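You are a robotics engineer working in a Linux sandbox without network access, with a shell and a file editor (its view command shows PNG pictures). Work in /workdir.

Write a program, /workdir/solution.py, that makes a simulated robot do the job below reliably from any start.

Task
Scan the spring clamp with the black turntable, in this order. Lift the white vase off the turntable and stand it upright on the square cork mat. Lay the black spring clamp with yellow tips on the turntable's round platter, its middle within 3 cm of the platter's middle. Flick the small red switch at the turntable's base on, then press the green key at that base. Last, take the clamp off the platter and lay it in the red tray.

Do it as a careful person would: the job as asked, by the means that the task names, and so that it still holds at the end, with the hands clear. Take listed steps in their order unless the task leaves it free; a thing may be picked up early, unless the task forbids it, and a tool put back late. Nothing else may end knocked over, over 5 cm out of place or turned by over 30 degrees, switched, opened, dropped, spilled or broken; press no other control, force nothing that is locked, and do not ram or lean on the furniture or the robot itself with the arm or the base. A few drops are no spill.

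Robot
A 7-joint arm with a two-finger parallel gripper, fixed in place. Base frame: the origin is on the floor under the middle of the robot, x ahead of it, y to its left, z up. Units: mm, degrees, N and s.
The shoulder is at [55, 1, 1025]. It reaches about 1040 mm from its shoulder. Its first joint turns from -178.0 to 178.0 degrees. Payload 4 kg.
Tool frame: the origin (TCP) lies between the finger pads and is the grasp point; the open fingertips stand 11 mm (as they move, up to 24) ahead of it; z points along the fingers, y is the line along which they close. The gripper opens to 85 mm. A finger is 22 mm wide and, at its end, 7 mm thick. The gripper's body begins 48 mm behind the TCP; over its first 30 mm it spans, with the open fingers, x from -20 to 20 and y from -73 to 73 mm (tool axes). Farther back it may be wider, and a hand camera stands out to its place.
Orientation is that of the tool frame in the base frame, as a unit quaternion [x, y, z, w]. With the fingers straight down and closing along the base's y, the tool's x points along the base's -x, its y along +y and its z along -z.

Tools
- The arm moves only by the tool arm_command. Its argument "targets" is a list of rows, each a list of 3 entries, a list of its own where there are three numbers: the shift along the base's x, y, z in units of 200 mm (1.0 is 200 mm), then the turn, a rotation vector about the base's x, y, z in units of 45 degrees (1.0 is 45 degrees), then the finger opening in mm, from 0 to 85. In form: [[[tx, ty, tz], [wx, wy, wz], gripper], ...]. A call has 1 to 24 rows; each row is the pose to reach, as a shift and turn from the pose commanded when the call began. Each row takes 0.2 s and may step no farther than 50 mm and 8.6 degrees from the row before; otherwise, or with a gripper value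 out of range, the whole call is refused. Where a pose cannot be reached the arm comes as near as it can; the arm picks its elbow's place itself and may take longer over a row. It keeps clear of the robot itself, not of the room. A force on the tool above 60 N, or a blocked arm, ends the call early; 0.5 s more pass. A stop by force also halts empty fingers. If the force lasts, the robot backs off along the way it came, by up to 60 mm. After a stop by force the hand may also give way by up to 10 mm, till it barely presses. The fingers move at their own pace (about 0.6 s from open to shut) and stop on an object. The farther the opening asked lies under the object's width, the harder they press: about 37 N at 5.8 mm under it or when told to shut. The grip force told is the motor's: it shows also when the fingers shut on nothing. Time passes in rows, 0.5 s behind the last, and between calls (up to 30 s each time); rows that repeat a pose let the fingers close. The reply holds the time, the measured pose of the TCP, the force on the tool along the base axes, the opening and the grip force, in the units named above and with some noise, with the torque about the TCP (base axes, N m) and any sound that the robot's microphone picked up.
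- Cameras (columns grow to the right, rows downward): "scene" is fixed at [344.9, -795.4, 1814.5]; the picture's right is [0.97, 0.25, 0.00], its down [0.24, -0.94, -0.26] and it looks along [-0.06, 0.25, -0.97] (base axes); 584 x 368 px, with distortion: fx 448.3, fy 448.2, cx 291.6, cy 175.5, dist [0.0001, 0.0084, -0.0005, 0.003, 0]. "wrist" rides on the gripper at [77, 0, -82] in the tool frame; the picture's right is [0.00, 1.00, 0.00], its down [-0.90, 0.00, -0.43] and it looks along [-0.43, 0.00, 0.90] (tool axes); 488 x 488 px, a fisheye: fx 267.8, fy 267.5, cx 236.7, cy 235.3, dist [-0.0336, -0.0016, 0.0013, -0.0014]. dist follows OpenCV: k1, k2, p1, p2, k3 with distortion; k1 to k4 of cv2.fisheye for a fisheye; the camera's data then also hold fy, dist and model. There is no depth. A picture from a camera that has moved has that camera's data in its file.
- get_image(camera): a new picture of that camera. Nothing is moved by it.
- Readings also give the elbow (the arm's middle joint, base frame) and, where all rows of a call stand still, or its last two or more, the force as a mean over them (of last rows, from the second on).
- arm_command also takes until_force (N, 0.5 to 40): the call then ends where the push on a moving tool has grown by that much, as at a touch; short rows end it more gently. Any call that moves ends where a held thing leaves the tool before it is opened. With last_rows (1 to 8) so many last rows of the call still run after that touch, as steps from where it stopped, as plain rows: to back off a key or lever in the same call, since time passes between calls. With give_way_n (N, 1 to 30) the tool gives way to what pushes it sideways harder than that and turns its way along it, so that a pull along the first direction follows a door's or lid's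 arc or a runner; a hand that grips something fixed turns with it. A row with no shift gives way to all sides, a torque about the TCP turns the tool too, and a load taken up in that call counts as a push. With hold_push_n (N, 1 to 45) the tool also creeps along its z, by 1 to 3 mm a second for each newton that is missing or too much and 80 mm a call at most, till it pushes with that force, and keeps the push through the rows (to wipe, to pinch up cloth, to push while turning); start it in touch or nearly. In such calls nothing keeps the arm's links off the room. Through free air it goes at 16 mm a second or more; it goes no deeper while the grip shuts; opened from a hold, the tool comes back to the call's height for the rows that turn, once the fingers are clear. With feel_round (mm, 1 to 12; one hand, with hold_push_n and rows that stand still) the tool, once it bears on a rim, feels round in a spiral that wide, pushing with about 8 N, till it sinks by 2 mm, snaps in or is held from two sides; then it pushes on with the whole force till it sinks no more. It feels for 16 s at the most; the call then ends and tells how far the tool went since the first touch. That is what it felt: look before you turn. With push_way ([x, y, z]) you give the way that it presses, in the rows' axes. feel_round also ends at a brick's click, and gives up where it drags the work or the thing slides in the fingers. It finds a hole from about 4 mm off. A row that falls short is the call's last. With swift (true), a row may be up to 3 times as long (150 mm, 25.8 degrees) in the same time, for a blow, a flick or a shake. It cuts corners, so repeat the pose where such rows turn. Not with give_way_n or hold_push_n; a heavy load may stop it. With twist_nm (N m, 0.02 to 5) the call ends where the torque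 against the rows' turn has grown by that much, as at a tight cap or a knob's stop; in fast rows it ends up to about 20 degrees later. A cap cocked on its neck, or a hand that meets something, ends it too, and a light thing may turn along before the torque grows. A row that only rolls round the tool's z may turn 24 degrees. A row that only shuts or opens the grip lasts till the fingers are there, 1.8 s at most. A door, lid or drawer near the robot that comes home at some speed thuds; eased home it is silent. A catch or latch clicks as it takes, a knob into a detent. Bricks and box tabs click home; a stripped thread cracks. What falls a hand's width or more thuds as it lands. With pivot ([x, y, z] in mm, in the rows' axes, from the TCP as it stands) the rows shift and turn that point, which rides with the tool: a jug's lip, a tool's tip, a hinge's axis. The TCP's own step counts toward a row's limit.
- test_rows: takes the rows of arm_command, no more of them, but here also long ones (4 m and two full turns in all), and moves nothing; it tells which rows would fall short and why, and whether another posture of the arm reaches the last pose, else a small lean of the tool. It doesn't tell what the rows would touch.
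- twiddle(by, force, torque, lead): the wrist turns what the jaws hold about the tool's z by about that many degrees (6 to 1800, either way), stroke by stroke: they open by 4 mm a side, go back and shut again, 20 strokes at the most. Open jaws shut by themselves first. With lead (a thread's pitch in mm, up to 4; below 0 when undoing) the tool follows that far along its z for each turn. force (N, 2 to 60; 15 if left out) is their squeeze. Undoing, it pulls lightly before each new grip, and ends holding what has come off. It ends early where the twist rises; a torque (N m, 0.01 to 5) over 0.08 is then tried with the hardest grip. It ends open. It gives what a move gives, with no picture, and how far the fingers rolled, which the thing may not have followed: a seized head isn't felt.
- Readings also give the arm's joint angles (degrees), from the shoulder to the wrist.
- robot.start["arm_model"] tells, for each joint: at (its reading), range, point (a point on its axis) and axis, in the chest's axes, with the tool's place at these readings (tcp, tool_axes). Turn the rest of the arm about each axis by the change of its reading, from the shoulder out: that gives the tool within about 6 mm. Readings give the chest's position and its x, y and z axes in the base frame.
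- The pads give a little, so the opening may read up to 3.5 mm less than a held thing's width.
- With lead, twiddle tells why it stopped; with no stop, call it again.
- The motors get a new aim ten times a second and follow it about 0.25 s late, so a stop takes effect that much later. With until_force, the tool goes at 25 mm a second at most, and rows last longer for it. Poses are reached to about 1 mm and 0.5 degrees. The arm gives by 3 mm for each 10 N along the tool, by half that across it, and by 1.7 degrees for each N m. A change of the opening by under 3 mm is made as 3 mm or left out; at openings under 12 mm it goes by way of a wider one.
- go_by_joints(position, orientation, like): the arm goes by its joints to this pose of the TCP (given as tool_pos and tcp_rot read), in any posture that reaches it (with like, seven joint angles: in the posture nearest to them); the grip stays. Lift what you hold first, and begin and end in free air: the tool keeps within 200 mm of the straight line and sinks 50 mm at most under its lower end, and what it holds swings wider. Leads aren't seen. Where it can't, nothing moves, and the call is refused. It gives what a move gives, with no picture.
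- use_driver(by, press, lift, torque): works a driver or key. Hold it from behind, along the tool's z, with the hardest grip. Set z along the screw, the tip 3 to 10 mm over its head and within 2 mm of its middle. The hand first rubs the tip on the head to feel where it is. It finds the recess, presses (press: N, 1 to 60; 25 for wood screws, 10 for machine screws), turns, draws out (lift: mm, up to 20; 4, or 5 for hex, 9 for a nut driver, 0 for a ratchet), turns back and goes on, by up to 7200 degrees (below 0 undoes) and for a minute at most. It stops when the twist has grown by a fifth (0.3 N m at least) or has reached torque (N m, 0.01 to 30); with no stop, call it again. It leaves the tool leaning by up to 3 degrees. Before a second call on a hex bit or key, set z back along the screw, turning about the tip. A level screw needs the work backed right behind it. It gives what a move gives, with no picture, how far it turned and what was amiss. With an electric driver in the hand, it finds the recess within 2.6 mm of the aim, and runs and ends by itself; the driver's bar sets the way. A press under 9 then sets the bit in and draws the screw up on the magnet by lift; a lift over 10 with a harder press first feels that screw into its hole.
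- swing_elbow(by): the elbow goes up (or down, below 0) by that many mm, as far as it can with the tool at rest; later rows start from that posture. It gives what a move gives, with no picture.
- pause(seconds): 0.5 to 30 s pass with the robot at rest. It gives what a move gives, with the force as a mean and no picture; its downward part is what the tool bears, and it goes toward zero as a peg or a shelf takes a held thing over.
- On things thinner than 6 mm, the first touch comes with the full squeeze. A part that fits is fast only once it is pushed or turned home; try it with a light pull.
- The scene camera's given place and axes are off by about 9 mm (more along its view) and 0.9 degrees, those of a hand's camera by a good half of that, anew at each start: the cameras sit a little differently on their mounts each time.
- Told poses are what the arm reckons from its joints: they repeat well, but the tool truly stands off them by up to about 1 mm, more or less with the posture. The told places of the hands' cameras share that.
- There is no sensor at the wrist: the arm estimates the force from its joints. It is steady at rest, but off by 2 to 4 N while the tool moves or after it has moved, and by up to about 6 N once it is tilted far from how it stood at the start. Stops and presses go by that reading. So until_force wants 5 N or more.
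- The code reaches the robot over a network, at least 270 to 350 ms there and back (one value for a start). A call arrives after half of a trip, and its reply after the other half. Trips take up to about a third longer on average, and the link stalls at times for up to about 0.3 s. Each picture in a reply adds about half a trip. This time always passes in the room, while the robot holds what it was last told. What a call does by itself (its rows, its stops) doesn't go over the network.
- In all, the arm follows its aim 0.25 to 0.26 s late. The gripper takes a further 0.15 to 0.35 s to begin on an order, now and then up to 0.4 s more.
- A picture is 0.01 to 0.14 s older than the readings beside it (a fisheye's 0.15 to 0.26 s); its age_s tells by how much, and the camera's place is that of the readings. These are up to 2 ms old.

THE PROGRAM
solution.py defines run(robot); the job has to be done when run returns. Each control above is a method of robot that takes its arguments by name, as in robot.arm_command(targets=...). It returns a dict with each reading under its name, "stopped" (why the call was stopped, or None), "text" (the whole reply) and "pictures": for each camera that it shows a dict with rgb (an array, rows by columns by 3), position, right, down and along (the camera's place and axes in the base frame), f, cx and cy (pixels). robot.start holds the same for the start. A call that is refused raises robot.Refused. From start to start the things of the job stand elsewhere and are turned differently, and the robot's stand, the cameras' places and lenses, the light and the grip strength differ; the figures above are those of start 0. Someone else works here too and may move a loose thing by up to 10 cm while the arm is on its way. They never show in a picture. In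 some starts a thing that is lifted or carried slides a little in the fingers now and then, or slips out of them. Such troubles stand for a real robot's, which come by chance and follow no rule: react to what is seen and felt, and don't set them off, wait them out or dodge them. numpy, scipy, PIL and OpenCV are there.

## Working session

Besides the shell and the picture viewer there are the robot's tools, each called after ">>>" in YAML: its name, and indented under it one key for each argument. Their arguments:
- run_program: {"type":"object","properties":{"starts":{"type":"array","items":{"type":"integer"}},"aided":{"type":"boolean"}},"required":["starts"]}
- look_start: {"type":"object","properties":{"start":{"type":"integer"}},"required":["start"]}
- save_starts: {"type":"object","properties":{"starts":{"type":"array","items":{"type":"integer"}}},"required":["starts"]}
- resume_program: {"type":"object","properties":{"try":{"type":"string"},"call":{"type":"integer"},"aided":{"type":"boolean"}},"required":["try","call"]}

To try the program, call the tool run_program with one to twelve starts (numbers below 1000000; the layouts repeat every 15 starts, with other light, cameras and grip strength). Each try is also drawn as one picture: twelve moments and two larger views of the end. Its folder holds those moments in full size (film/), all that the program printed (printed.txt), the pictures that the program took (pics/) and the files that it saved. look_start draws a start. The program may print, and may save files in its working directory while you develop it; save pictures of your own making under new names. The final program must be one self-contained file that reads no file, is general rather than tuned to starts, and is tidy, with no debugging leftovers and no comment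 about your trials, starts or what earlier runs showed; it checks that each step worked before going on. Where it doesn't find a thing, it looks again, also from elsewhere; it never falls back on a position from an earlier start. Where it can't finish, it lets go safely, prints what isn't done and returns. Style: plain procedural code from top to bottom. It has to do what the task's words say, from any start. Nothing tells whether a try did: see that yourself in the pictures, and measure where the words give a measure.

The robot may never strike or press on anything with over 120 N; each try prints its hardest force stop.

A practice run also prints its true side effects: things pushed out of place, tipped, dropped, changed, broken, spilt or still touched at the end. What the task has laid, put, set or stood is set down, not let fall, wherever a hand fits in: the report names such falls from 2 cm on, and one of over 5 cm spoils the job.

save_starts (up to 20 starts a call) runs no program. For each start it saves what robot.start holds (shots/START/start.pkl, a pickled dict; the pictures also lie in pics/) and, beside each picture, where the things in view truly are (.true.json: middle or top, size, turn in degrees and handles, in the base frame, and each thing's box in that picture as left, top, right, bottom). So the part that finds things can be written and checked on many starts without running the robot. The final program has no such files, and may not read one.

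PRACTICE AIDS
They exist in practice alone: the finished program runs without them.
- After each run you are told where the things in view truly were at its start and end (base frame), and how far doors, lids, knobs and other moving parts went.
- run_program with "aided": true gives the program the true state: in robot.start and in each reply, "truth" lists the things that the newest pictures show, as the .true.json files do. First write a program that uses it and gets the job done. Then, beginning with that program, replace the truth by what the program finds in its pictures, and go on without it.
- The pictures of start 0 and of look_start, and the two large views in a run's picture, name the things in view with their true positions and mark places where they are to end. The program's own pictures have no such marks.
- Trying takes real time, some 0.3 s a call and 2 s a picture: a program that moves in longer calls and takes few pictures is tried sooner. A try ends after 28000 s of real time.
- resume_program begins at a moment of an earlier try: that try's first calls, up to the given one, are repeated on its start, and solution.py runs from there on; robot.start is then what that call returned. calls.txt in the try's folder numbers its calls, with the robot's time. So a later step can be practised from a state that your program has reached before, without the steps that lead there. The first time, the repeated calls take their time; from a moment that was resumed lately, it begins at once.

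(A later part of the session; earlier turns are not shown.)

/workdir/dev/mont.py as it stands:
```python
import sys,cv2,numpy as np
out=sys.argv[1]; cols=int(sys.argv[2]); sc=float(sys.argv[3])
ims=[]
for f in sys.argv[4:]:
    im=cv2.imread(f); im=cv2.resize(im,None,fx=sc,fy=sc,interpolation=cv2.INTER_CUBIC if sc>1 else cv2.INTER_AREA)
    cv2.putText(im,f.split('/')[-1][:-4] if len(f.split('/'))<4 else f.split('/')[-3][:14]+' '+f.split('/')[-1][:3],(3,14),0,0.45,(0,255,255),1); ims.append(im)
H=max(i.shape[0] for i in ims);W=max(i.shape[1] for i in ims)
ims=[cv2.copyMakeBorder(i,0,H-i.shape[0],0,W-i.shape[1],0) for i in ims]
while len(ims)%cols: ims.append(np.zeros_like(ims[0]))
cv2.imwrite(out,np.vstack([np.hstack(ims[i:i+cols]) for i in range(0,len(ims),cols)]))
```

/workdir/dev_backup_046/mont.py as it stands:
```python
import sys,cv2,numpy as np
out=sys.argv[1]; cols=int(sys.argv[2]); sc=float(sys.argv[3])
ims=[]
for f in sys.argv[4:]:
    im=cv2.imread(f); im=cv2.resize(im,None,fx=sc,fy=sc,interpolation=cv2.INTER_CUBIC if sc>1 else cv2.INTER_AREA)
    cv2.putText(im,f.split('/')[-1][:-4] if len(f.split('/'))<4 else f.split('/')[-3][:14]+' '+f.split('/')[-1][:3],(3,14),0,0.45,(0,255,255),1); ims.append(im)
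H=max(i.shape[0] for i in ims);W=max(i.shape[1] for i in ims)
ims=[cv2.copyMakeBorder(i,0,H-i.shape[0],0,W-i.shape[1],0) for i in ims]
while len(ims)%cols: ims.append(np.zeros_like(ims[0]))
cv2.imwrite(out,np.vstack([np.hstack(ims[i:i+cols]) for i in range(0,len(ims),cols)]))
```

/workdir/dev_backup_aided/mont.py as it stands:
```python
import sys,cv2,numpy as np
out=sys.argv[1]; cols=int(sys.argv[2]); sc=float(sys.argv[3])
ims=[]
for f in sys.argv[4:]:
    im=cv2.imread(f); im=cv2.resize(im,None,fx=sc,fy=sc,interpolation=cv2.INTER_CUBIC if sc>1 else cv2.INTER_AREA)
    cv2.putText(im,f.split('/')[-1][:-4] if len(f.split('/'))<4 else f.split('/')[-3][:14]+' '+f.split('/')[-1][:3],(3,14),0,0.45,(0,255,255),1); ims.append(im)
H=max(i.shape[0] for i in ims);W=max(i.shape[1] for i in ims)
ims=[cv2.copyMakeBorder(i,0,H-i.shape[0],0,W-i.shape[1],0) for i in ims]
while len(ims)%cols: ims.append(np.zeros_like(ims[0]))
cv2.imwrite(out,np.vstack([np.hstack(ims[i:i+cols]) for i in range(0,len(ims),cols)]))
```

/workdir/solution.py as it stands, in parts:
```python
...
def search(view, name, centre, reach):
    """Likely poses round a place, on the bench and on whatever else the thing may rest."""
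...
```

```bash
cd /workdir && sed -n 960,1471p solution.py
```

```text
    """Look at a thing from close by; where it does not seem to lie level, also from a second side."""
    for attempt in range(4):
        if attempt or name not in world:
            hunt(name)
        views = []
        for azimuth, slant in ((0, 10), (45 if attempt % 2 else -45, 25)):
            target = placed(world[name], SURFACE[name][:, 2].mean() * UP)
            travel(viewpoint(target, (300 if name == "turntable" else 240) + 30 * attempt, azimuth, slant))
            view = look("wrist")
            world[name] = resting(name, world[name])
            found = update(view, name)
            views.append(clear_sight(view, name))
            level = name not in ("vase", "clamp") or agreement(views[-1], name, world[name])[1] > 0.72
            if found and level and not from_two_sides:
                update_neighbours(view, name)
                return
        starts = [world[name]] + search(views[-1], name, world[name][0], 140)
        pose = best_fit(views, name, starts, ANY_POSE if name in ("vase", "clamp") else LEVEL, 0.55)
        if pose is not None:
            world[name] = resting(name, pose) if difference(name, pose, resting(name, pose)) < 8 else pose
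            return
    raise Trouble(f"the {name} cannot be made out")


def calibrate():
    """See the turntable from four sides: that gives its pose, the bench's height and the camera's error."""
    views, turntables = [], []
    for azimuth, slant, distance, aside in ((-55, 15, 300, 60), (0, -5, 260, 0), (55, 15, 300, -60), (20, 38, 290, 0)):
        centre = world["turntable"][0] + PLATTER_TOP * UP
        travel(viewpoint(centre + aside * heading(radial(centre) + azimuth + 90), distance, azimuth, slant))
        view = clear_sight(look("wrist"), "turntable")
        pose = best_fit([view], "turntable", search(view, "turntable", centre, 140), ANY_HEIGHT)
        if pose is not None:
            views.append(view)
            turntables.append(pose)
            world["turntable"] = resting("turntable", pose)
        if "vase" not in world:
            spot(view, "vase", centre, 140)
    fit = len(views) > 2 and fit_marks(views, turntables, (4, 4, 8, 0.5, 0.5, 0.5), (40, 40, 3, 0.01, 0.01, 10))
    if fit:
        arm["camera error"], world["turntable"] = fit
        world["bench"] = world["turntable"][0][2]
    return bool(fit)


def survey():
    hunt("turntable")
    scene = look("scene")
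    for name in LOOSE_THINGS:
        spot(scene, name, arm["shoulder"], 1050)
    for _ in range(3):
        if calibrate():
            break
        hunt("turntable")
    else:
        raise Trouble("the turntable cannot be made out")
    for name in ("tray", "clamp", "mat"):
        locate(name)


def switch_is_on(view):
    """Whether the lever's red tip stands up, and no longer down."""
    tips = placed(world["turntable"], [SWITCH_PIVOT + turn([0, 1, 0], angle) @ [-22, 0, 0] for angle in (-25, 25)])
    down, up = sample(cv2.blur(view["colours"]["red"], (3, 3)), project(view, tips)[None])[0]
    return up > 0.5 > down


# ---------------------------------------------------------------- planning the grasps

APPROACH = 90.0
RELEASE_GAP = 11.0
VASE_WIDTH, HINGE_WIDTH, HANDLE_WIDTH = 66.0, 59.0, 16.0


def width_between_pads(name, grip):
    if name == "vase":
        return VASE_WIDTH
    return HINGE_WIDTH if abs(inverse(grip)[0][1]) < 20 else HANDLE_WIDTH


def backed_off(pose, distance):
    return shifted(pose, -distance * pose[1][:, 2])


def crowding(pose, opening, points, distances=(0, 30, 60, APPROACH)):
    """A cost for the hand's nearness to other things as it comes in along its fingers."""
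    room = min(hand_clearance(backed_off(pose, d), opening, points) for d in distances)
    return 100.0 if room < 2 else max(25 - room, 0) / 4 + max(10 - room, 0) ** 2 / 2


def cheapest(options, extra_cost):
    """The best of (cost, choice) pairs, adding the costly extra term only where it can matter."""
    best = np.inf, None
    for cost, choice in sorted(options, key=lambda option: option[0]):
        if cost >= min(best[0], 100):
            break
        cost += extra_cost(choice)
        if cost < best[0]:
            best = cost, choice
    return best


def vase_spot():
    """The mat's middle, or a little aside of it where the hand will need room for the clamp."""
    spot = world["mat"][0] + MAT[2] * UP
    if "clamp" in world:
        away = (spot - world["clamp"][0]) * [1, 1, 0]
        distance = np.linalg.norm(away)
        spot = spot + away / distance * np.clip(140 - distance, 0, 15)
    return spot


def plan_vase_placing(grip):
    """Upright; or, where the hand cannot turn a fallen vase that far, on its side and turned for a better grasp."""
    spot, points = vase_spot(), obstacles("vase", "mat")
    hand = compose(flat_pose(0, 0, 0, -bearing(grip[1][2])), inverse(grip))
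    ways = [(0, flat_pose(*spot, yaw)) for yaw in range(0, 360, 10)]
    if fallen("vase", world["vase"]):
        ways += [(40 + abs(abs(wrap(yaw - radial(spot))) - 105) / 10,
                  compose(flat_pose(*(spot - 30 * heading(yaw)), yaw), ON_ITS_SIDE)) for yaw in range(0, 360, 10)]
    options, twist = [], wrist_twist(compose(world["vase"], inverse(grip)))
    for cost, way in ways:
        pose = compose(way, hand)
        if lowest_point(pose, FULL_OPEN) > spot[2] + 8:
            cost += max(strain(pose), strain(shifted(pose, 60 * UP))) + abs(wrist_twist(pose) - twist) / 40
            options.append((cost, pose))
    return cheapest(options, lambda pose: crowding(pose, FULL_OPEN, points))


def plan_platter_placing(grip):
    spot = world["turntable"][0] + PLATTER_TOP * UP
    points = obstacles("clamp", "turntable")
    options = []
    for yaw in range(0, 360, 10):
        pose = compose(flat_pose(*(spot - turn(UP, yaw) @ CLAMP_MIDDLE), yaw), inverse(grip))
        options.append((max(strain(pose), strain(shifted(pose, 30 * UP))) + abs(wrap(yaw - radial(spot))) / 30, pose))
    return cheapest(options, lambda pose: crowding(pose, 75, points))


def plan_tray_placing(grip):
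    """Along the tray and flat, or turned and leaning as little as the arm's reach demands."""
    tray = world["tray"]
    points = obstacles("clamp")
    across = heading(radial(tray[0]) - 90)
    options = []
    for end, skew, lean in itertools.product((0, 180), range(-20, 21, 5), range(0, 25, 2)):
        rotation = turn(across, lean) @ turn(UP, yaw_of(tray) + end + skew)
        load = SURFACE["clamp"] @ rotation.T @ tray[1]
        low, high = load.min(axis=0), load.max(axis=0)
        room = np.min(np.array(TRAY[:2]) - TRAY_WALL - (high - low)[:2] / 2)
        spot = placed(tray, [*(-(low + high)[:2] / 2), TRAY_WALL + 3 - low[2]])
        pose = compose((spot, rotation), inverse(grip))
        if room > 4:
            cost = max(strain(pose), strain(shifted(pose, 45 * UP)))
            options.append((cost + 1.5 * lean + abs(skew) / 10 + 2 * max(10 - room, 0), pose))
    return cheapest(options, lambda pose: crowding(pose, width_between_pads("clamp", grip) + RELEASE_GAP, points))


def vase_grasps():
    """Poses with the middle of the pads on the vase's belly, where a slide does not loosen the grip."""
    belly = placed(world["vase"], VASE_BELLY)
    for swing, tilt in itertools.product(range(-75, 76, 15), (45, 50, 55)):
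        rotation = tool_rotation(radial(belly) + swing, tilt)
        yield abs(swing) / 30 + (tilt - 45) / 5, (belly - rotation @ [3, 0, 3], rotation), FULL_OPEN


def fallen_vase_grasps():
    """Poses with the pads on both sides of the belly: best leaning far toward the vase's top, and
    rolled round its axis where it lies against something."""
    vase, points = world["vase"], obstacles("vase")
    floor = placed(vase, SURFACE["vase"])[:, 2].min()
    for spin, tilt, roll, (opening, overlap) in itertools.product(
            (0, 180), range(45, 130, 10), (0, -15, 15, -28, 28, -38, 38), ((FULL_OPEN, 8), (73, 3))):
        rotation = tool_rotation(roll, tilt, spin)
        pose = compose(vase, ((44 + overlap) * UP - (fingertip_lead(66) - overlap) * rotation[:, 2], rotation))
        pinches_more = min(hand_clearance(pose, width, points) for width in (48, 60, 72)) < 2
        if lowest_point(pose, opening) > floor + 3 and not pinches_more:
            yield abs(tilt - 55) / 10 + spin / 30 + abs(roll) / 8 + (FULL_OPEN - opening) / 2, pose, opening


def clamp_grasps():
    """Poses with the pads on both sides of the clamp's hinge, where squeezing does not open it;
    or, for a clamp that lies against something, on both sides of one handle."""
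    clamp = world["clamp"]
    floor = placed(clamp, SURFACE["clamp"] * [1, 1, 0])[:, 2].min()
    holds = [((78 - opening) ** 2 / 12 + ahead / 1.5, [CLAMP_PIVOT + ahead, 0, 2], 0, opening, HINGE_WIDTH)
             for opening in (78, 70, 65) for ahead in (0, 8, 16)]
    holds += [(33 + height, [*CLAMP_SLEEVE.mean(axis=0) * [1, side], height], -14 * side, 34, HANDLE_WIDTH)
              for side in (-1, 1) for height in (2, 7)]
    for end, tilt, (cost, spot, slant, opening, width) in itertools.product((0, 180), range(0, 46, 5), holds):
        rotation = tool_rotation(end + slant, tilt)
        pad_corner = rotation @ [-11, 0, fingertip_lead(width - 5)]
        reach_ahead = np.interp(tilt, [0, 20, 30, 45], [11, 9, 5, 0])
        pose = compose(clamp, (spot - reach_ahead * heading(end + slant) - pad_corner, rotation))
        pose = shifted(pose, max(floor + 1.5 - lowest_point(pose, width - 5), 0) * UP)
        yield cost + abs(tilt - 25) / 8 + end / 90, pose, opening


def plan_grasp(name, plan_placing):
    """The grasp that is easiest both to take and to set down again."""
    on_turntable = placed(world[name], SURFACE[name])[:, 2].min() > world["bench"] + 45
    points = obstacles(name, "turntable") if on_turntable else obstacles(name)
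    grasps = clamp_grasps if name == "clamp" else fallen_vase_grasps if fallen(name, world[name]) else vase_grasps
    options = [(cost + max(strain(pose), strain(shifted(pose, 40 * UP))), (pose, opening))
               for cost, pose, opening in grasps()]
    cost, grasp = cheapest(options, lambda grasp: crowding(*grasp, points)
                           + min(plan_placing(compose(inverse(grasp[0]), world[name]))[0], 70))
    if cost >= 100:
        raise Trouble(f"the hand finds no way to grasp the {name}")
    return grasp


# ---------------------------------------------------------------- picking and placing

def holding():
    width = width_between_pads(*arm["held"])
    return 0.7 * width < arm["reading"]["width"] < width + 11


def slipped():
    return "left the tool" in str(arm["reading"]["stopped"]) or not holding()


def vase_loosened():
    reading = arm["reading"]
    return reading["finger_force"] < 12 or reading["width"] < arm["grip width"] - 1.5 or slipped()


def catch_vase():
    """Where the vase has slid but is still well between the pads, see how it hangs now; else let it stand."""
    arm["grip width"] = set_opening(0)
    if holding():
        arm["held"] = "vase", vase_grip(look("wrist"))
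    else:
        let_down("vase")


def pick(name, plan_placing):
    """Grasp and lift a thing, looking again at each stage of the approach."""
    grasp, opening = plan_grasp(name, plan_placing)
    set_opening(opening)
    grip = compose(inverse(grasp), world[name])
    if not travel(backed_off(grasp, APPROACH)):
        return False
    lying = fallen(name, world[name])           # then the hand's shadow hides its edges from close by
    for distance in (45, 0) if name == "vase" else (45, 0, None):
        expected = world[name]
        seen = update(look("wrist"), name) or lying
        steady = seen and difference(name, world[name], expected) < (12 if distance else 7)
        if steady and distance is not None:
            if name == "vase" and not lying:
                world[name] = world[name][0], expected[1]
            grasp = compose(world[name], inverse(grip))
            steady = move(backed_off(grasp, distance), 10, until_force=15)
        if not steady:
            move(backed_off(grasp, APPROACH), 15)
            return False
    arm["grip width"] = set_opening(0)
    arm["held"], arm["taken from"] = (name, compose(inverse(tool_pose()), world[name])), world[name]
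    if holding():
        move(shifted(arm["aim"], 25 * UP), 8)
        if not (vase_loosened() if name == "vase" else slipped()):
            return True
    let_down(name)
    return False


def lower_until_touch(goal, name):
    """Lower the held thing till something bears it, and tell how far above the goal that was."""
    floor = resting(name, compose(goal, arm["held"][1]))[0][2]
    headroom = max(lowest_point(goal, arm["reading"]["width"]) - floor, 0)
    depth = max(headroom - 4, 14) if name == "vase" else headroom + 8
    near, deepest = shifted(goal, 14 * UP), shifted(goal, -depth * UP)
    for _ in range(4):
        before = felt_force()
        path = straight(arm["aim"], near, 6) if arm["aim"][0][2] > near[0][2] else []
        ended = follow(path + straight(path[-1] if path else arm["aim"], deepest, 1.5), until_force=9)
        height = tool_pose()[0][2] - goal[0][2]
        if ended or slipped() or height < 3 or felt_force()[2] - before[2] > 1.5:
            break
    return height


def let_go(name):
    """Open the fingers and draw them back the way they came."""
    world[name] = resting(name, compose(tool_pose(), arm["held"][1]))
    width = max(width_between_pads(*arm["held"]), arm["reading"]["width"])
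    arm["held"] = None
    set_opening(FULL_OPEN if name == "vase" else min(width + RELEASE_GAP, FULL_OPEN))
    move(backed_off(arm["aim"], APPROACH), 15)


def let_down(name):
    """Give a grasp up on the spot; whatever is still between the fingers is lowered first."""
    if set_opening(0) > 5:
        pose = compose(tool_pose(), arm["held"][1])
        lower_until_touch(shifted(tool_pose(), resting(name, pose)[0] - pose[0]), name)
    let_go(name)


def put_back():
    """Return whatever is held to where it was taken from."""
    while arm["held"]:
        held = arm["held"]
        travel(shifted(compose(arm["taken from"], inverse(held[1])), 25 * UP))
        if arm["held"] is held:
            let_down(held[0])


def set_down(name, support, plan_placing):
    """Carry the held thing to its support, making sure to the last of both the support and the grip."""
    hover = {"mat": 28, "turntable": 24, "tray": 55}[support]
    looked_again = False
    for attempt in range(10):
        held = arm["held"]
        if not held:
            return
        cost, goal = plan_placing(held[1])
        arrived = cost < 100 and travel(shifted(goal, hover * UP))
        if arm["held"] is not held:
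            continue
        if slipped():
            return let_down(name)
        if not arrived:
            break
        view, expected = look("wrist"), world[support]
        slid = attempt < 4 and update_grip(view)
        in_sight = agreement(clear_sight(view, support), support, expected)[0] > 0.12
        found = (in_sight or not looked_again) and update(view, support)
        moved = difference(support, world[support], expected) >= 7
        if not looked_again and (not found if in_sight else moved):
            locate(support)
            looked_again = True
        elif not moved and not slid:
            if lower_until_touch(goal, name) < 22 or attempt > 4 or slipped():
                return let_go(name)
            move(shifted(goal, (hover + 10) * UP), 8)
    put_back()


def transfer(name, support, plan_placing, in_place):
    """Bring a thing to its support, till it is seen to lie there."""
    misses = 0
    for _ in range(10):
        locate(name, from_two_sides=misses > 1)
        if in_place():
            return
        misses += 1
        if pick(name, plan_placing):
            set_down(name, support, plan_placing)
            misses = 0
    raise Trouble(f"the {name} could not be brought to the {support}")


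def vase_on_mat():
    foot = local(world["mat"], world["vase"][0])
    return world["vase"][1][2, 2] > 0.98 and np.abs(foot[:2]).max() < 25


def clamp_on_platter(tolerance=9):
    middle = local(world["turntable"], placed(world["clamp"], CLAMP_MIDDLE))
    return np.hypot(*middle[:2]) < tolerance and middle[2] > HOUSING[2]


def clamp_in_tray():
    points = local(world["tray"], placed(world["clamp"], SURFACE["clamp"]))
    return np.all(np.abs(points[:, :2]) < np.array(TRAY[:2]) + 2) and points[:, 2].max() < TRAY[2] + 8


# ---------------------------------------------------------------- the controls

def look_at_controls():
    """Fix the turntable's pose from in front of it, and return that view."""
    set_opening(FULL_OPEN)
    for _ in range(3):
        expected = world["turntable"]
        target = placed(expected, [-100, 20, 40])
        travel(viewpoint(target, 210, wrap(yaw_of(expected) - radial(target)), 35))
        view = look("wrist")
        if not update(view, "turntable"):
            locate("turntable")
        elif difference("turntable", world["turntable"], expected) < 25:
            return view
    raise Trouble("the turntable's controls cannot be made out")


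def under_lever(depth, swing):
    """The open hand on its side with its lower fingertip under the lever, turned toward straight out by a swing."""
    turntable = world["turntable"]
    tip = placed(turntable, SWITCH_PIVOT + [-24, 0, -21.5])
    azimuth = yaw_of(turntable) + np.clip(wrap(radial(tip) - yaw_of(turntable)), -swing, swing)
    options = []
    for spin in (-90, 90):
        rotation = tool_rotation(azimuth, 55, spin)
        edge = rotation @ [0, -np.sign(rotation[2, 1]) * FULL_OPEN / 2, fingertip_lead(FULL_OPEN)]
        options.append((tip + (8 + depth) * heading(azimuth) - edge, rotation))
    return min(options, key=lambda pose: abs(wrist_twist(pose)))


def flick_lever(depth, stiff):
    """Slip one fingertip under the lever and lift till it snaps over."""
    inward = world["turntable"][1][:, 0]
    braced = stiff or np.linalg.norm(wrist_offset(under_lever(depth, 0))) > STRONG_REACH
    under = under_lever(depth, 15 if braced else 0)
    before = shifted(under, -18 * inward + 3 * UP)
    if not travel(backed_off(before, 50)) or braced and not brace(backed_off(before, 50)):
        return
    if move(before, 10, until_force=15):
        move(under, 3, until_force=10)
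        clicks = arm["clicks"]
        for lift in range(7, 37, 3):            # the arm gives way under a stiff lever
            moved = move(shifted(under, lift * UP - 0.2 * min(lift, 14) * inward), 2)
            risen = tool_pose()[0][2] - under[0][2]
            if not moved or arm["clicks"] > clicks or risen > 22 or risen < lift - 14:
                break
        move((tool_pose()[0] - 4 * UP, under[1]), 8)
        move(shifted(arm["aim"], -20 * inward), 8)
    move(backed_off(before, 60))


def push_key():
    """Push the key straight in with the tips of the shut fingers.  True if it clicked."""
    set_opening(0)
    turntable = world["turntable"]
    inward = turntable[1][:, 0]
    rotation = tool_rotation(yaw_of(turntable), 50)
    touching = placed(turntable, KEY_FACE) - rotation @ [11, 0, fingertip_lead(0)], rotation
    before = shifted(touching, -8 * inward)
    if not travel(backed_off(before, 40)):
        return False
    clicks = arm["clicks"]
    moved = update(look("wrist"), "clamp") and not clamp_on_platter(14)
    if not moved and move(before, 10, rest=2, until_force=15):
        unloaded, pushes_since_click = felt_force(), 0
        for depth in np.arange(1, 30, 1.5):
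            move(shifted(touching, depth * inward), 2, rest=2)
            pushes_since_click += arm["clicks"] > clicks
            force, advance = (unloaded - felt_force()) @ inward, (tool_pose()[0] - touching[0]) @ inward
            if force > (8 if pushes_since_click > 2 else 42) or advance > 11:
                break
        move(shifted(before, -15 * inward), 8)
    move(backed_off(before, 60))
    return arm["clicks"] > clicks


# ---------------------------------------------------------------- the job

def stand_vase_on_mat():
    transfer("vase", "mat", plan_vase_placing, vase_on_mat)


def lay_clamp_on_platter():
    transfer("clamp", "turntable", plan_platter_placing, clamp_on_platter)


def ready_to_scan():
    """A view of the controls, with the clamp seen to lie in the platter's middle still."""
    view = look_at_controls()
    if not (update(view, "clamp") and clamp_on_platter(11)):
        lay_clamp_on_platter()
        view = look_at_controls()
    return view


def switch_on():
    for attempt, depth in enumerate((0, 2, 4, 1)):
        if switch_is_on(ready_to_scan()):
            return
        flick_lever(depth, stiff=attempt > 0)
    if not switch_is_on(look_at_controls()):
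        raise Trouble("the switch does not stay on")


def press_key():
    for attempt in range(4):
        if attempt:
            ready_to_scan()
        if push_key():
            return
    raise Trouble("the key does not click")


def lay_clamp_in_tray():
    set_opening(FULL_OPEN)
    transfer("clamp", "tray", plan_tray_placing, clamp_in_tray)


STEPS = (("finding the things", survey),
         ("standing the vase on the mat", stand_vase_on_mat),
         ("laying the clamp on the platter", lay_clamp_on_platter),
         ("flicking the switch on", switch_on),
         ("pressing the key", press_key),
         ("laying the clamp in the tray", lay_clamp_in_tray),
         ("checking that the vase still stands on the mat", stand_vase_on_mat))


def run(robot):
    arm.update(robot=robot, reading=robot.start, opening=FULL_OPEN, held=None, clicks=0)
    arm["shoulder"] = np.array(robot.start["chest position"]) + [*robot.start["arm_model"]["point"][0][:2], 0]
    arm["aim"], arm["camera error"] = tool_pose(), small_pose(np.zeros(6))
    world.clear()
    world["bench"] = BENCH_HEIGHT_GUESS
    for index, (_, step) in enumerate(STEPS):
        try:
            step()
        except (Trouble, robot.Refused) as trouble:
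            print(f"Stopped: {trouble}.  Not done: {'; '.join(title for title, _ in STEPS[index:])}.")
            break
    else:
        print("Done: the vase stands on the mat, the clamp was scanned and lies in the tray.")
    put_back()
    travel(aloft(arm["aim"]))
```

```bash
cd /workdir && python - <<'E'
import ast,re
src=open('solution.py').read()
t=ast.parse(src)
names=[]
for n in t.body:
    if isinstance(n,(ast.FunctionDef,ast.ClassDef)): names.append(n.name)
    elif isinstance(n,ast.Assign):
        for tg in n.targets:
            for x in ast.walk(tg):
                if isinstance(x,ast.Name): names.append(x.id)
for n in names:
    if len(re.findall(r'\b'+n+r'\b',src))<2: print('unused',n)
print(max(len(l) for l in src.splitlines()))
print([l for l in src.splitlines() if re.search(r'truth|open\(|pickle|log\(|trial|start \d',l)])
E
python -m pyflakes solution.py 2>&1 | head; cp solution.py dev/final_candidate1.py; ls runs | tail -5
```

```text
unused run
120
['    shade = np.log(cv2.GaussianBlur(view["colours"]["white"], (0, 0), 0.8) + 0.5)']
python3.13: No module named pyflakes
048_start7
049_start12
049_start2
049_start4
049_start7
```

>>> run_program:
  starts: [129,130,131,132,133,134,135,136]

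```text
start 129: the program ran to its end; ended at 285 s after 137 calls; force stops 0; side effects: none; picture: runs/050_start129/film.png
truly, at the start (base frame, mm): plaster vase model middle [822.0, 101.0, 837.0], turned 133.0 degrees; cork box liner middle [419.0, -175.0, 725.0], turned 7.0 degrees; spring clamp middle [543.0, -91.0, 732.0], turned -45.0 degrees; scanner platter top [771.0, 106.0, 787.0], turned -135.0 degrees; scanner turntable power switch middle [739.0, 262.0, 742.0], turned to -0.0 degrees (shut 0.0, open 50.0); reject tray middle [607.0, -298.0, 737.0], turned -146.0 degrees
truly, at the end (base frame, mm): plaster vase model middle [407.0, -179.0, 780.0], turned 64.0 degrees; cork box liner middle [419.0, -175.0, 725.0], turned 7.0 degrees; spring clamp middle [595.0, -281.0, 736.0], turned 34.0 degrees; scanner platter top [771.0, 106.0, 787.0], turned -136.0 degrees; scanner turntable power switch middle [739.0, 262.0, 753.0], turned to 50.0 degrees (shut 0.0, open 50.0); scanner turntable scan key middle [622.0, 135.0, 748.0], slid to -0.0 (shut 0.0, open 4.0); reject tray middle [607.0, -298.0, 737.0], turned -146.0 degrees
truly, parts that move: scanner turntable power switch turns from 0 (shut) to 50 (open) degrees: -0 at the start, -0 to 50 on the way, 50 at the end; scanner turntable platter turns from 0 (shut) to 360 (open) degrees: 0 at the start, -0.6 to 0 on the way, -0.6 at the end; laser welder emergency stop slides from 0 (shut) to 8 (open) mm: 0 at the start, 0 to 0 on the way, 0 at the end; scanner turntable scan key slides from 0 (shut) to 4 (open) mm: -0 at the start, -0 to 4 on the way, -0 at the end
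Done: the vase stands on the mat, the clamp was scanned and lies in the tray.

start 130: the program ran to its end; ended at 240 s after 118 calls; force stops 0; side effects: none; picture: runs/050_start130/film.png
truly, at the start (base frame, mm): plaster vase model middle [744.0, -131.0, 837.0], turned 51.0 degrees; cork box liner middle [368.0, -388.0, 725.0], turned -19.0 degrees; spring clamp middle [485.0, -244.0, 732.0], turned -45.0 degrees; scanner platter top [700.0, -106.0, 787.0], turned -135.0 degrees; scanner turntable power switch middle [668.0, 50.0, 742.0], turned to -0.0 degrees (shut 0.0, open 50.0); scanner turntable scan key middle [551.0, -77.0, 748.0], slid to -0.0 (shut 0.0, open 4.0); reject tray middle [541.0, -503.0, 737.0], turned -136.0 degrees; scanner turntable platter middle [700.0, -106.0, 782.0], turned to 0.0 degrees (shut 0.0, open 360.0); scanner turntable middle [700.0, -106.0, 747.0], turned -135.0 degrees
truly, at the end (base frame, mm): plaster vase model middle [368.0, -389.0, 780.0], turned -4.0 degrees; cork box liner middle [368.0, -388.0, 725.0], turned -19.0 degrees; spring clamp middle [553.0, -521.0, 736.0], turned -135.0 degrees; scanner platter top [700.0, -106.0, 787.0], turned -134.0 degrees; scanner turntable power switch middle [668.0, 50.0, 753.0], turned to 50.0 degrees (shut 0.0, open 50.0); scanner turntable scan key middle [551.0, -77.0, 748.0], slid to -0.0 (shut 0.0, open 4.0); reject tray middle [541.0, -503.0, 737.0], turned -136.0 degrees
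truly, parts that move: scanner turntable power switch turns from 0 (shut) to 50 (open) degrees: -0 at the start, -0 to 50 on the way, 50 at the end; scanner turntable scan key slides from 0 (shut) to 4 (open) mm: -0 at the start, -0 to 4 on the way, -0 at the end; scanner turntable platter turns from 0 (shut) to 360 (open) degrees: 0 at the start, 0 to 0.7 on the way, 0.6 at the end; laser welder emergency stop slides from 0 (shut) to 8 (open) mm: 0 at the start, 0 to 0 on the way, 0 at the end
Done: the vase stands on the mat, the clamp was scanned and lies in the tray.

start 131: the program ran to its end; ended at 250 s after 124 calls; force stops 0; side effects: none; picture: runs/050_start131/film.png
truly, at the start (base frame, mm): plaster vase model middle [890.0, -70.0, 837.0], turned -37.0 degrees; cork box liner middle [544.0, -459.0, 725.0], turned 141.0 degrees; spring clamp middle [591.0, -246.0, 732.0], turned -45.0 degrees; scanner platter top [841.0, -106.0, 787.0], turned -135.0 degrees; scanner turntable power switch middle [810.0, 50.0, 742.0], turned to -0.0 degrees (shut 0.0, open 50.0); reject tray middle [771.0, -437.0, 737.0], turned -142.0 degrees
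truly, at the end (base frame, mm): plaster vase model middle [545.0, -457.0, 780.0], turned -47.0 degrees; cork box liner middle [544.0, -459.0, 725.0], turned 141.0 degrees; spring clamp middle [771.0, -428.0, 736.0], turned 24.0 degrees; scanner platter top [842.0, -106.0, 787.0], turned -133.0 degrees; scanner turntable power switch middle [810.0, 50.0, 753.0], turned to 50.0 degrees (shut 0.0, open 50.0); scanner turntable scan key middle [692.0, -77.0, 748.0], slid to -0.0 (shut 0.0, open 4.0); reject tray middle [768.0, -436.0, 737.0], turned -142.0 degrees
truly, parts that move: scanner turntable power switch turns from 0 (shut) to 50 (open) degrees: -0 at the start, -0 to 50 on the way, 50 at the end; scanner turntable platter turns from 0 (shut) to 360 (open) degrees: 0 at the start, 0 to 2.3 on the way, 2.2 at the end; laser welder emergency stop slides from 0 (shut) to 8 (open) mm: 0 at the start, 0 to 0 on the way, 0 at the end; scanner turntable scan key slides from 0 (shut) to 4 (open) mm: -0 at the start, -0 to 4 on the way, -0 at the end
Done: the vase stands on the mat, the clamp was scanned and lies in the tray.

start 132: the program ran to its end; ended at 227 s after 116 calls; force stops 0; side effects: none; picture: runs/050_start132/film.png
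truly, at the start (base frame, mm): plaster vase model middle [828.0, 2.0, 837.0], turned -132.0 degrees; cork box liner middle [523.0, -258.0, 725.0], turned -22.0 degrees; spring clamp middle [626.0, -192.0, 732.0], turned -45.0 degrees; scanner platter top [771.0, -35.0, 787.0], turned -135.0 degrees; scanner turntable power switch middle [739.0, 121.0, 742.0], turned to -0.0 degrees (shut 0.0, open 50.0); scanner turntable scan key middle [622.0, -6.0, 748.0], slid to -0.0 (shut 0.0, open 4.0); reject tray middle [743.0, -318.0, 737.0], turned -135.0 degrees; scanner turntable platter middle [771.0, -35.0, 782.0], turned to 0.0 degrees (shut 0.0, open 360.0); scanner turntable middle [771.0, -35.0, 747.0], turned -135.0 degrees
truly, at the end (base frame, mm): plaster vase model middle [510.0, -267.0, 780.0], turned 167.0 degrees; cork box liner middle [523.0, -258.0, 725.0], turned -22.0 degrees; spring clamp middle [734.0, -305.0, 736.0], turned 40.0 degrees; scanner platter top [772.0, -35.0, 787.0], turned -135.0 degrees; scanner turntable power switch middle [741.0, 121.0, 753.0], turned to 50.0 degrees (shut 0.0, open 50.0); scanner turntable scan key middle [622.0, -5.0, 748.0], slid to -0.0 (shut 0.0, open 4.0); reject tray middle [743.0, -318.0, 737.0], turned -135.0 degrees
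truly, parts that move: scanner turntable power switch turns from 0 (shut) to 50 (open) degrees: -0 at the start, -0 to 50 on the way, 50 at the end; scanner turntable scan key slides from 0 (shut) to 4 (open) mm: -0 at the start, -0 to 4 on the way, -0 at the end; scanner turntable platter turns from 0 (shut) to 360 (open) degrees: 0 at the start, -0.3 to 0 on the way, -0.2 at the end; laser welder emergency stop slides from 0 (shut) to 8 (open) mm: 0 at the start, 0 to 0 on the way, 0 at the end
Done: the vase stands on the mat, the clamp was scanned and lies in the tray.

start 133: the program ran to its end; ended at 248 s after 128 calls; force stops 0; side effects: none; picture: runs/050_start133/film.png
truly, at the start (base frame, mm): plaster vase model middle [549.0, -597.0, 837.0], turned 17.0 degrees; cork box liner middle [94.0, -512.0, 725.0], turned 42.0 degrees; spring clamp middle [310.0, -475.0, 732.0], turned -90.0 degrees; scanner platter top [520.0, -570.0, 787.0], turned -180.0 degrees; scanner turntable power switch middle [608.0, -437.0, 742.0], turned to -0.0 degrees (shut 0.0, open 50.0); scanner turntable scan key middle [435.0, -444.0, 748.0], slid to -0.0 (shut 0.0, open 4.0); reject tray middle [280.0, -740.0, 737.0], turned 119.0 degrees; scanner turntable platter middle [520.0, -570.0, 782.0], turned to 0.0 degrees (shut 0.0, open 360.0); scanner turntable middle [520.0, -570.0, 747.0], turned -180.0 degrees
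truly, at the end (base frame, mm): plaster vase model middle [91.0, -512.0, 780.0], turned 14.0 degrees; cork box liner middle [94.0, -512.0, 725.0], turned 42.0 degrees; spring clamp middle [298.0, -730.0, 736.0], turned -61.0 degrees; scanner platter top [520.0, -570.0, 787.0], turned 157.0 degrees; scanner turntable power switch middle [609.0, -438.0, 753.0], turned to 50.0 degrees (shut 0.0, open 50.0); scanner turntable scan key middle [436.0, -444.0, 748.0], slid to -0.0 (shut 0.0, open 4.0); reject tray middle [280.0, -740.0, 737.0], turned 120.0 degrees
truly, parts that move: scanner turntable power switch turns from 0 (shut) to 50 (open) degrees: -0 at the start, -0 to 50 on the way, 50 at the end; scanner turntable scan key slides from 0 (shut) to 4 (open) mm: -0 at the start, -0 to 4 on the way, -0 at the end; scanner turntable platter turns from 0 (shut) to 360 (open) degrees: 0 at the start, -24.2 to 0 on the way, -23.2 at the end; laser welder emergency stop slides from 0 (shut) to 8 (open) mm: 0 at the start, 0 to 0 on the way, 0 at the end
Done: the vase stands on the mat, the clamp was scanned and lies in the tray.

start 134: the program ran to its end; ended at 225 s after 118 calls; force stops 0; side effects: none; picture: runs/050_start134/film.png
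truly, at the start (base frame, mm): plaster vase model middle [559.0, -605.0, 837.0], turned -77.0 degrees; cork box liner middle [102.0, -470.0, 725.0], turned -111.0 degrees; spring clamp middle [220.0, -568.0, 732.0], turned -90.0 degrees; scanner platter top [520.0, -570.0, 787.0], turned -180.0 degrees; scanner turntable power switch middle [608.0, -437.0, 742.0], turned to -0.0 degrees (shut 0.0, open 50.0); reject tray middle [300.0, -750.0, 737.0], turned 180.0 degrees
truly, at the end (base frame, mm): plaster vase model middle [100.0, -470.0, 780.0], turned -87.0 degrees; cork box liner middle [102.0, -470.0, 725.0], turned -111.0 degrees; spring clamp middle [306.0, -742.0, 736.0], turned -10.0 degrees; scanner platter top [520.0, -570.0, 787.0], turned 179.0 degrees; scanner turntable power switch middle [608.0, -438.0, 753.0], turned to 50.0 degrees (shut 0.0, open 50.0); scanner turntable scan key middle [435.0, -444.0, 748.0], slid to -0.0 (shut 0.0, open 4.0); reject tray middle [299.0, -750.0, 737.0], turned -180.0 degrees
truly, parts that move: scanner turntable power switch turns from 0 (shut) to 50 (open) degrees: -0 at the start, -0 to 50 on the way, 50 at the end; scanner turntable platter turns from 0 (shut) to 360 (open) degrees: 0 at the start, -0.9 to 0 on the way, -0.6 at the end; laser welder emergency stop slides from 0 (shut) to 8 (open) mm: 0 at the start, 0 to 0 on the way, 0 at the end; scanner turntable scan key slides from 0 (shut) to 4 (open) mm: -0 at the start, -0 to 4 on the way, -0 at the end
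Done: the vase stands on the mat, the clamp was scanned and lies in the tray.

start 135: the program ran to its end; ended at 227 s after 115 calls; force stops 0; side effects: none; picture: runs/050_start135/film.png
truly, at the start (base frame, mm): plaster vase model middle [526.0, -714.0, 837.0], turned 50.0 degrees; cork box liner middle [196.0, -596.0, 725.0], turned 82.0 degrees; spring clamp middle [325.0, -655.0, 732.0], turned -90.0 degrees; scanner platter top [520.0, -670.0, 787.0], turned -180.0 degrees; scanner turntable power switch middle [608.0, -537.0, 742.0], turned to -0.0 degrees (shut 0.0, open 50.0); scanner turntable scan key middle [435.0, -544.0, 748.0], slid to -0.0 (shut 0.0, open 4.0); reject tray middle [109.0, -852.0, 737.0], turned 28.0 degrees
truly, at the end (base frame, mm): plaster vase model middle [181.0, -589.0, 780.0], turned -8.0 degrees; cork box liner middle [196.0, -596.0, 725.0], turned 82.0 degrees; spring clamp middle [127.0, -881.0, 736.0], turned -129.0 degrees; scanner platter top [520.0, -670.0, 787.0], turned -180.0 degrees; scanner turntable power switch middle [608.0, -537.0, 753.0], turned to 50.0 degrees (shut 0.0, open 50.0); scanner turntable scan key middle [435.0, -544.0, 748.0], slid to -0.0 (shut 0.0, open 4.0); reject tray middle [110.0, -849.0, 737.0], turned 28.0 degrees
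truly, parts that move: scanner turntable power switch turns from 0 (shut) to 50 (open) degrees: -0 at the start, -0 to 50 on the way, 50 at the end; scanner turntable scan key slides from 0 (shut) to 4 (open) mm: -0 at the start, -0 to 4 on the way, -0 at the end; scanner turntable platter turns from 0 (shut) to 360 (open) degrees: 0 at the start, -0.3 to 0.1 on the way, 0.1 at the end; laser welder emergency stop slides from 0 (shut) to 8 (open) mm: 0 at the start, 0 to 0 on the way, 0 at the end
Done: the vase stands on the mat, the clamp was scanned and lies in the tray.

start 136: the program ran to its end; ended at 263 s after 123 calls; force stops 0; side effects: none; picture: runs/050_start136/film.png
truly, at the start (base frame, mm): plaster vase model middle [499.0, 545.0, 837.0], turned 35.0 degrees; cork box liner middle [467.0, 270.0, 725.0], turned 9.0 degrees; spring clamp middle [407.0, 400.0, 732.0], turned 0.0 degrees; scanner platter top [520.0, 570.0, 787.0], turned -90.0 degrees; scanner turntable power switch middle [387.0, 658.0, 742.0], turned to -0.0 degrees (shut 0.0, open 50.0); scanner turntable scan key middle [394.0, 485.0, 748.0], slid to -0.0 (shut 0.0, open 4.0); reject tray middle [674.0, 285.0, 737.0], turned 160.0 degrees
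truly, at the end (base frame, mm): plaster vase model middle [474.0, 258.0, 780.0], turned 30.0 degrees; cork box liner middle [467.0, 270.0, 725.0], turned 9.0 degrees; spring clamp middle [683.0, 305.0, 736.0], turned -20.0 degrees; scanner platter top [520.0, 570.0, 787.0], turned -90.0 degrees; scanner turntable power switch middle [387.0, 658.0, 753.0], turned to 50.0 degrees (shut 0.0, open 50.0); scanner turntable scan key middle [394.0, 485.0, 748.0], slid to -0.0 (shut 0.0, open 4.0); reject tray middle [674.0, 285.0, 737.0], turned 160.0 degrees; scanner turntable platter middle [520.0, 570.0, 782.0], turned to 0.2 degrees (shut 0.0, open 360.0)
truly, parts that move: scanner turntable power switch turns from 0 (shut) to 50 (open) degrees: -0 at the start, -0 to 50 on the way, 50 at the end; scanner turntable scan key slides from 0 (shut) to 4 (open) mm: -0 at the start, -0 to 4 on the way, -0 at the end; scanner turntable platter turns from 0 (shut) to 360 (open) degrees: 0 at the start, -0.1 to 0.3 on the way, 0.2 at the end; laser welder emergency stop slides from 0 (shut) to 8 (open) mm: 0 at the start, 0 to 0 on the way, 0 at the end
Done: the vase stands on the mat, the clamp was scanned and lies in the tray.
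```

```bash
cd /workdir && python dev/measure.py runs/050_start* 2>&1 | tail -30; cut -c1-220 runs/050_start133/calls.txt | head -140
```

```text
050_start129 call 112 clamp middle off by 4.8 mm [-1.1  4.6] II..I.I.I.....I.I.I.....I.I..I.I.....................I....I.I..I.I.I...I....I..I.................I..I............I..I.I.I...I....I.I.....
050_start130 call 97 clamp middle off by 4.4 mm [-0.8  4.3] II..I.I.I.I.I.I.I.I..I.I...................I....I.I..I.I.I...I....I..I............I..I............I..I.I.I...I....I.I.
050_start131 call 102 clamp middle off by 1.8 mm [-0.2  1.8] II.I.I.I.I.II.I.I.I.I..I.I.....................I....I.I..I.I.I...I....I..I............I..I.............I..I.I.I...I.....I.I.
050_start132 call 95 clamp middle off by 4.4 mm [-0.2  4.4] II..I.I.I.I.I.I.I.I..I.I.................I....I.I..I.I.I...I....I..I.............I..I...........I..I.I.I...I....I.I.
050_start133 call 107 clamp middle off by 7.5 mm [-0.8  7.5] II.I.I.I.I.I.I.I.I..I.I...................I....I..I..I....I.I..I.I.I...I.I....I..I.............I..I.........I..I.I.I...I....I.I.
050_start134 call 96 clamp middle off by 4.3 mm [-0.4  4.3] II.I.I.I.I.I.I.I.I..I.I....................I....I.I..I.I.I...I....I..I.............I..I..........I..I.I.I...I.....I.I.
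050_start135 call 93 clamp middle off by 5.0 mm [-0.4  4.9] II.I.I.I.I.I.I.I.I..I.I................I....I.I..I.I.I...I....I..I.............I..I...........I..I.I.I...I.....I.I.
050_start136 call 98 clamp middle off by 4.3 mm [-1.   4.2] II.I.I.I.I.....I.I.I.I..I.I.............I....I.I..I.I.I...I....I..I................I..I............I..I.I.I...I....I.I.....
1 0.2 s get_image
2 2.9 s get_image
3 11.0 s arm_command
4 11.3 s get_image
5 15.4 s arm_command
6 15.7 s get_image
7 18.7 s arm_command
8 19.0 s get_image
9 22.0 s arm_command
10 22.3 s get_image
11 25.6 s arm_command
12 25.9 s get_image
13 28.6 s arm_command
14 28.9 s get_image
15 31.4 s arm_command
16 31.7 s get_image
17 36.0 s arm_command
18 36.4 s get_image
19 38.8 s arm_command
20 41.0 s arm_command
21 41.3 s get_image
22 44.5 s arm_command
23 44.8 s get_image
24 48.1 s arm_command
25 50.3 s arm_command
26 52.2 s arm_command
27 53.8 s arm_command
28 55.0 s arm_command
29 56.5 s arm_command
30 58.5 s arm_command
31 60.5 s arm_command
32 61.9 s arm_command
33 63.2 s arm_command
34 64.6 s arm_command
35 66.0 s arm_command
36 67.3 s arm_command
37 68.6 s arm_command
38 70.0 s arm_command
39 71.4 s arm_command
40 72.9 s arm_command
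41 74.2 s arm_command
42 75.4 s arm_command
43 75.8 s get_image
44 79.0 s arm_command
45 80.2 s arm_command
46 81.6 s arm_command
47 82.7 s arm_command
48 83.0 s get_image
49 86.1 s arm_command
50 87.1 s arm_command
51 87.5 s get_image
52 91.6 s arm_command
53 92.8 s arm_command
54 93.2 s get_image
55 99.2 s arm_command
56 101.5 s arm_command
57 103.9 s arm_command
58 107.3 s arm_command
59 107.7 s get_image
60 110.1 s arm_command
61 110.5 s get_image
62 113.2 s arm_command
63 115.0 s arm_command
64 115.4 s get_image
65 118.6 s arm_command
66 118.9 s get_image
67 122.1 s arm_command
68 122.5 s get_image
69 125.7 s arm_command
70 127.6 s arm_command
71 131.8 s arm_command
72 132.2 s get_image
73 133.9 s arm_command
74 134.2 s get_image
75 138.9 s arm_command
76 141.0 s arm_command
77 143.4 s arm_command
78 145.2 s arm_command
79 145.6 s get_image
80 148.2 s arm_command
81 150.7 s arm_command
82 151.1 s get_image
83 155.1 s arm_command
84 159.0 s arm_command
85 161.4 s arm_command
86 163.3 s arm_command
87 164.7 s arm_command
88 166.2 s arm_command
89 167.8 s arm_command
90 169.4 s arm_command
91 170.7 s arm_command
92 172.3 s arm_command
93 174.0 s arm_command
94 175.9 s arm_command
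95 179.6 s arm_command
96 180.0 s get_image
97 183.7 s arm_command
98 185.4 s arm_command
99 185.7 s get_image
100 189.6 s arm_command
101 191.9 s arm_command
102 193.3 s arm_command
103 194.8 s arm_command
104 196.2 s arm_command
105 198.1 s arm_command
106 199.7 s arm_command
107 202.4 s arm_command
108 205.7 s arm_command
109 206.0 s get_image
110 210.0 s arm_command
111 212.2 s arm_command
112 212.6 s get_image
113 215.8 s arm_command
114 216.2 s get_image
115 219.4 s arm_command
116 219.7 s get_image
117 222.5 s arm_command
118 224.6 s arm_command
119 228.5 s arm_command
120 228.8 s get_image
121 235.2 s arm_command
122 237.4 s arm_command
123 239.9 s arm_command
124 242.2 s arm_command
125 242.5 s get_image
126 245.4 s arm_command
127 245.7 s get_image
128 247.7 s arm_command
```

View /workdir/runs/050_start133/film.png

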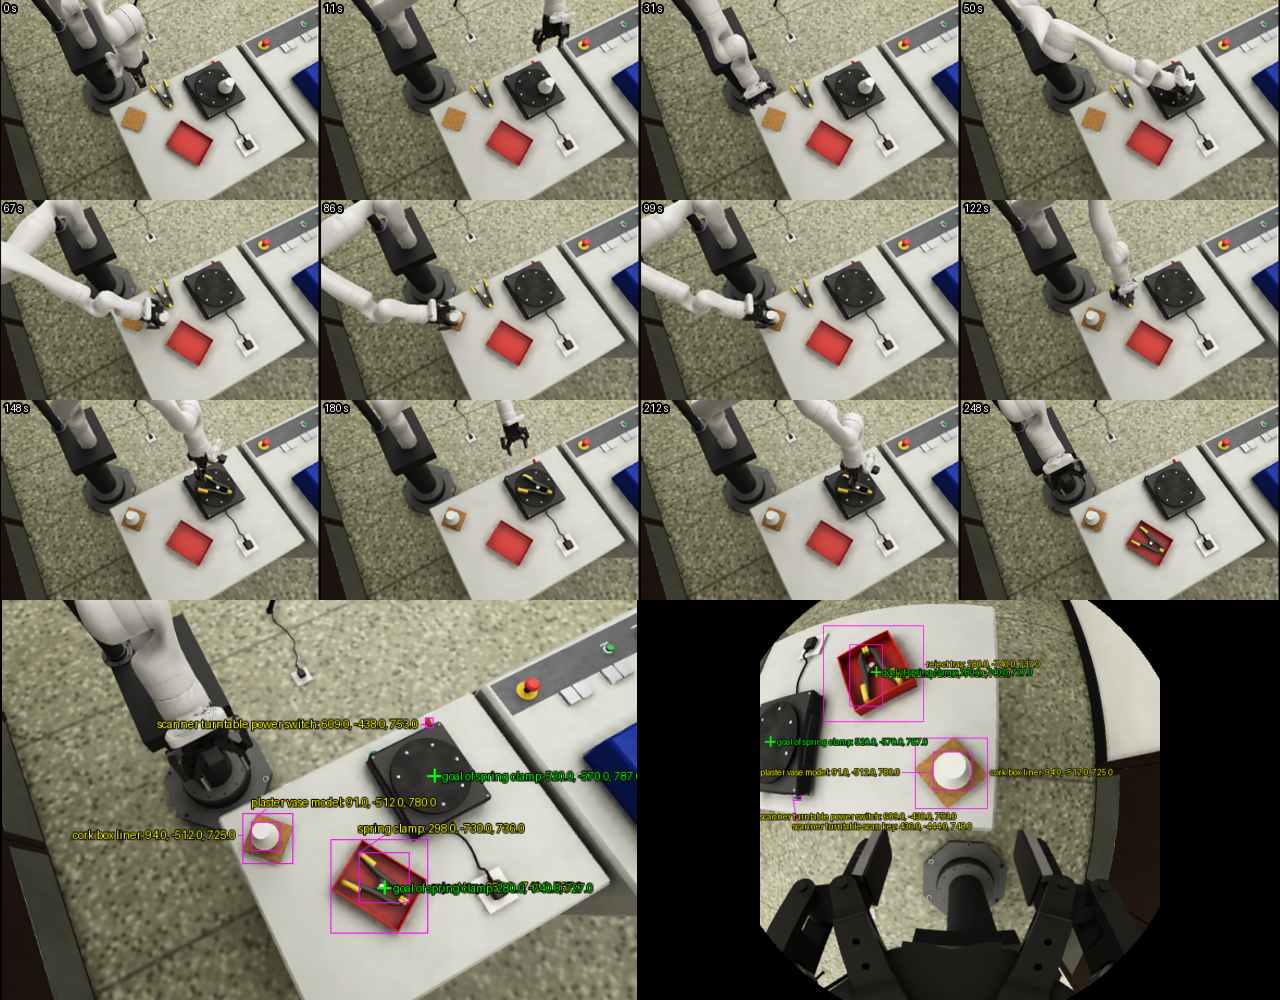

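```bash
cd /workdir && ls runs/050_start133/pics | grep png | tr '\n' ' '; python dev/mont.py /tmp/m133.png 5 0.62 $(ls runs/050_start133/pics/*wrist.png | sed -n 8,27p)
```

```text
000_scene.png 000_wrist.png 001_scene.png 002_scene.png 005_wrist.png 007_wrist.png 010_wrist.png 012_wrist.png 015_wrist.png 017_wrist.png 020_wrist.png 022_wrist.png 026_wrist.png 029_wrist.png 054_wrist.png 060_wrist.png 064_wrist.png 068_wrist.png 075_wrist.png 077_wrist.png 081_wrist.png 083_wrist.png 086_wrist.png 091_wrist.png 093_wrist.png 099_wrist.png 103_wrist.png 120_wrist.png 123_wrist.png 135_wrist.png 139_wrist.png 141_wrist.png 143_wrist.png 148_wrist.png 154_wrist.png 156_wrist.png 
```

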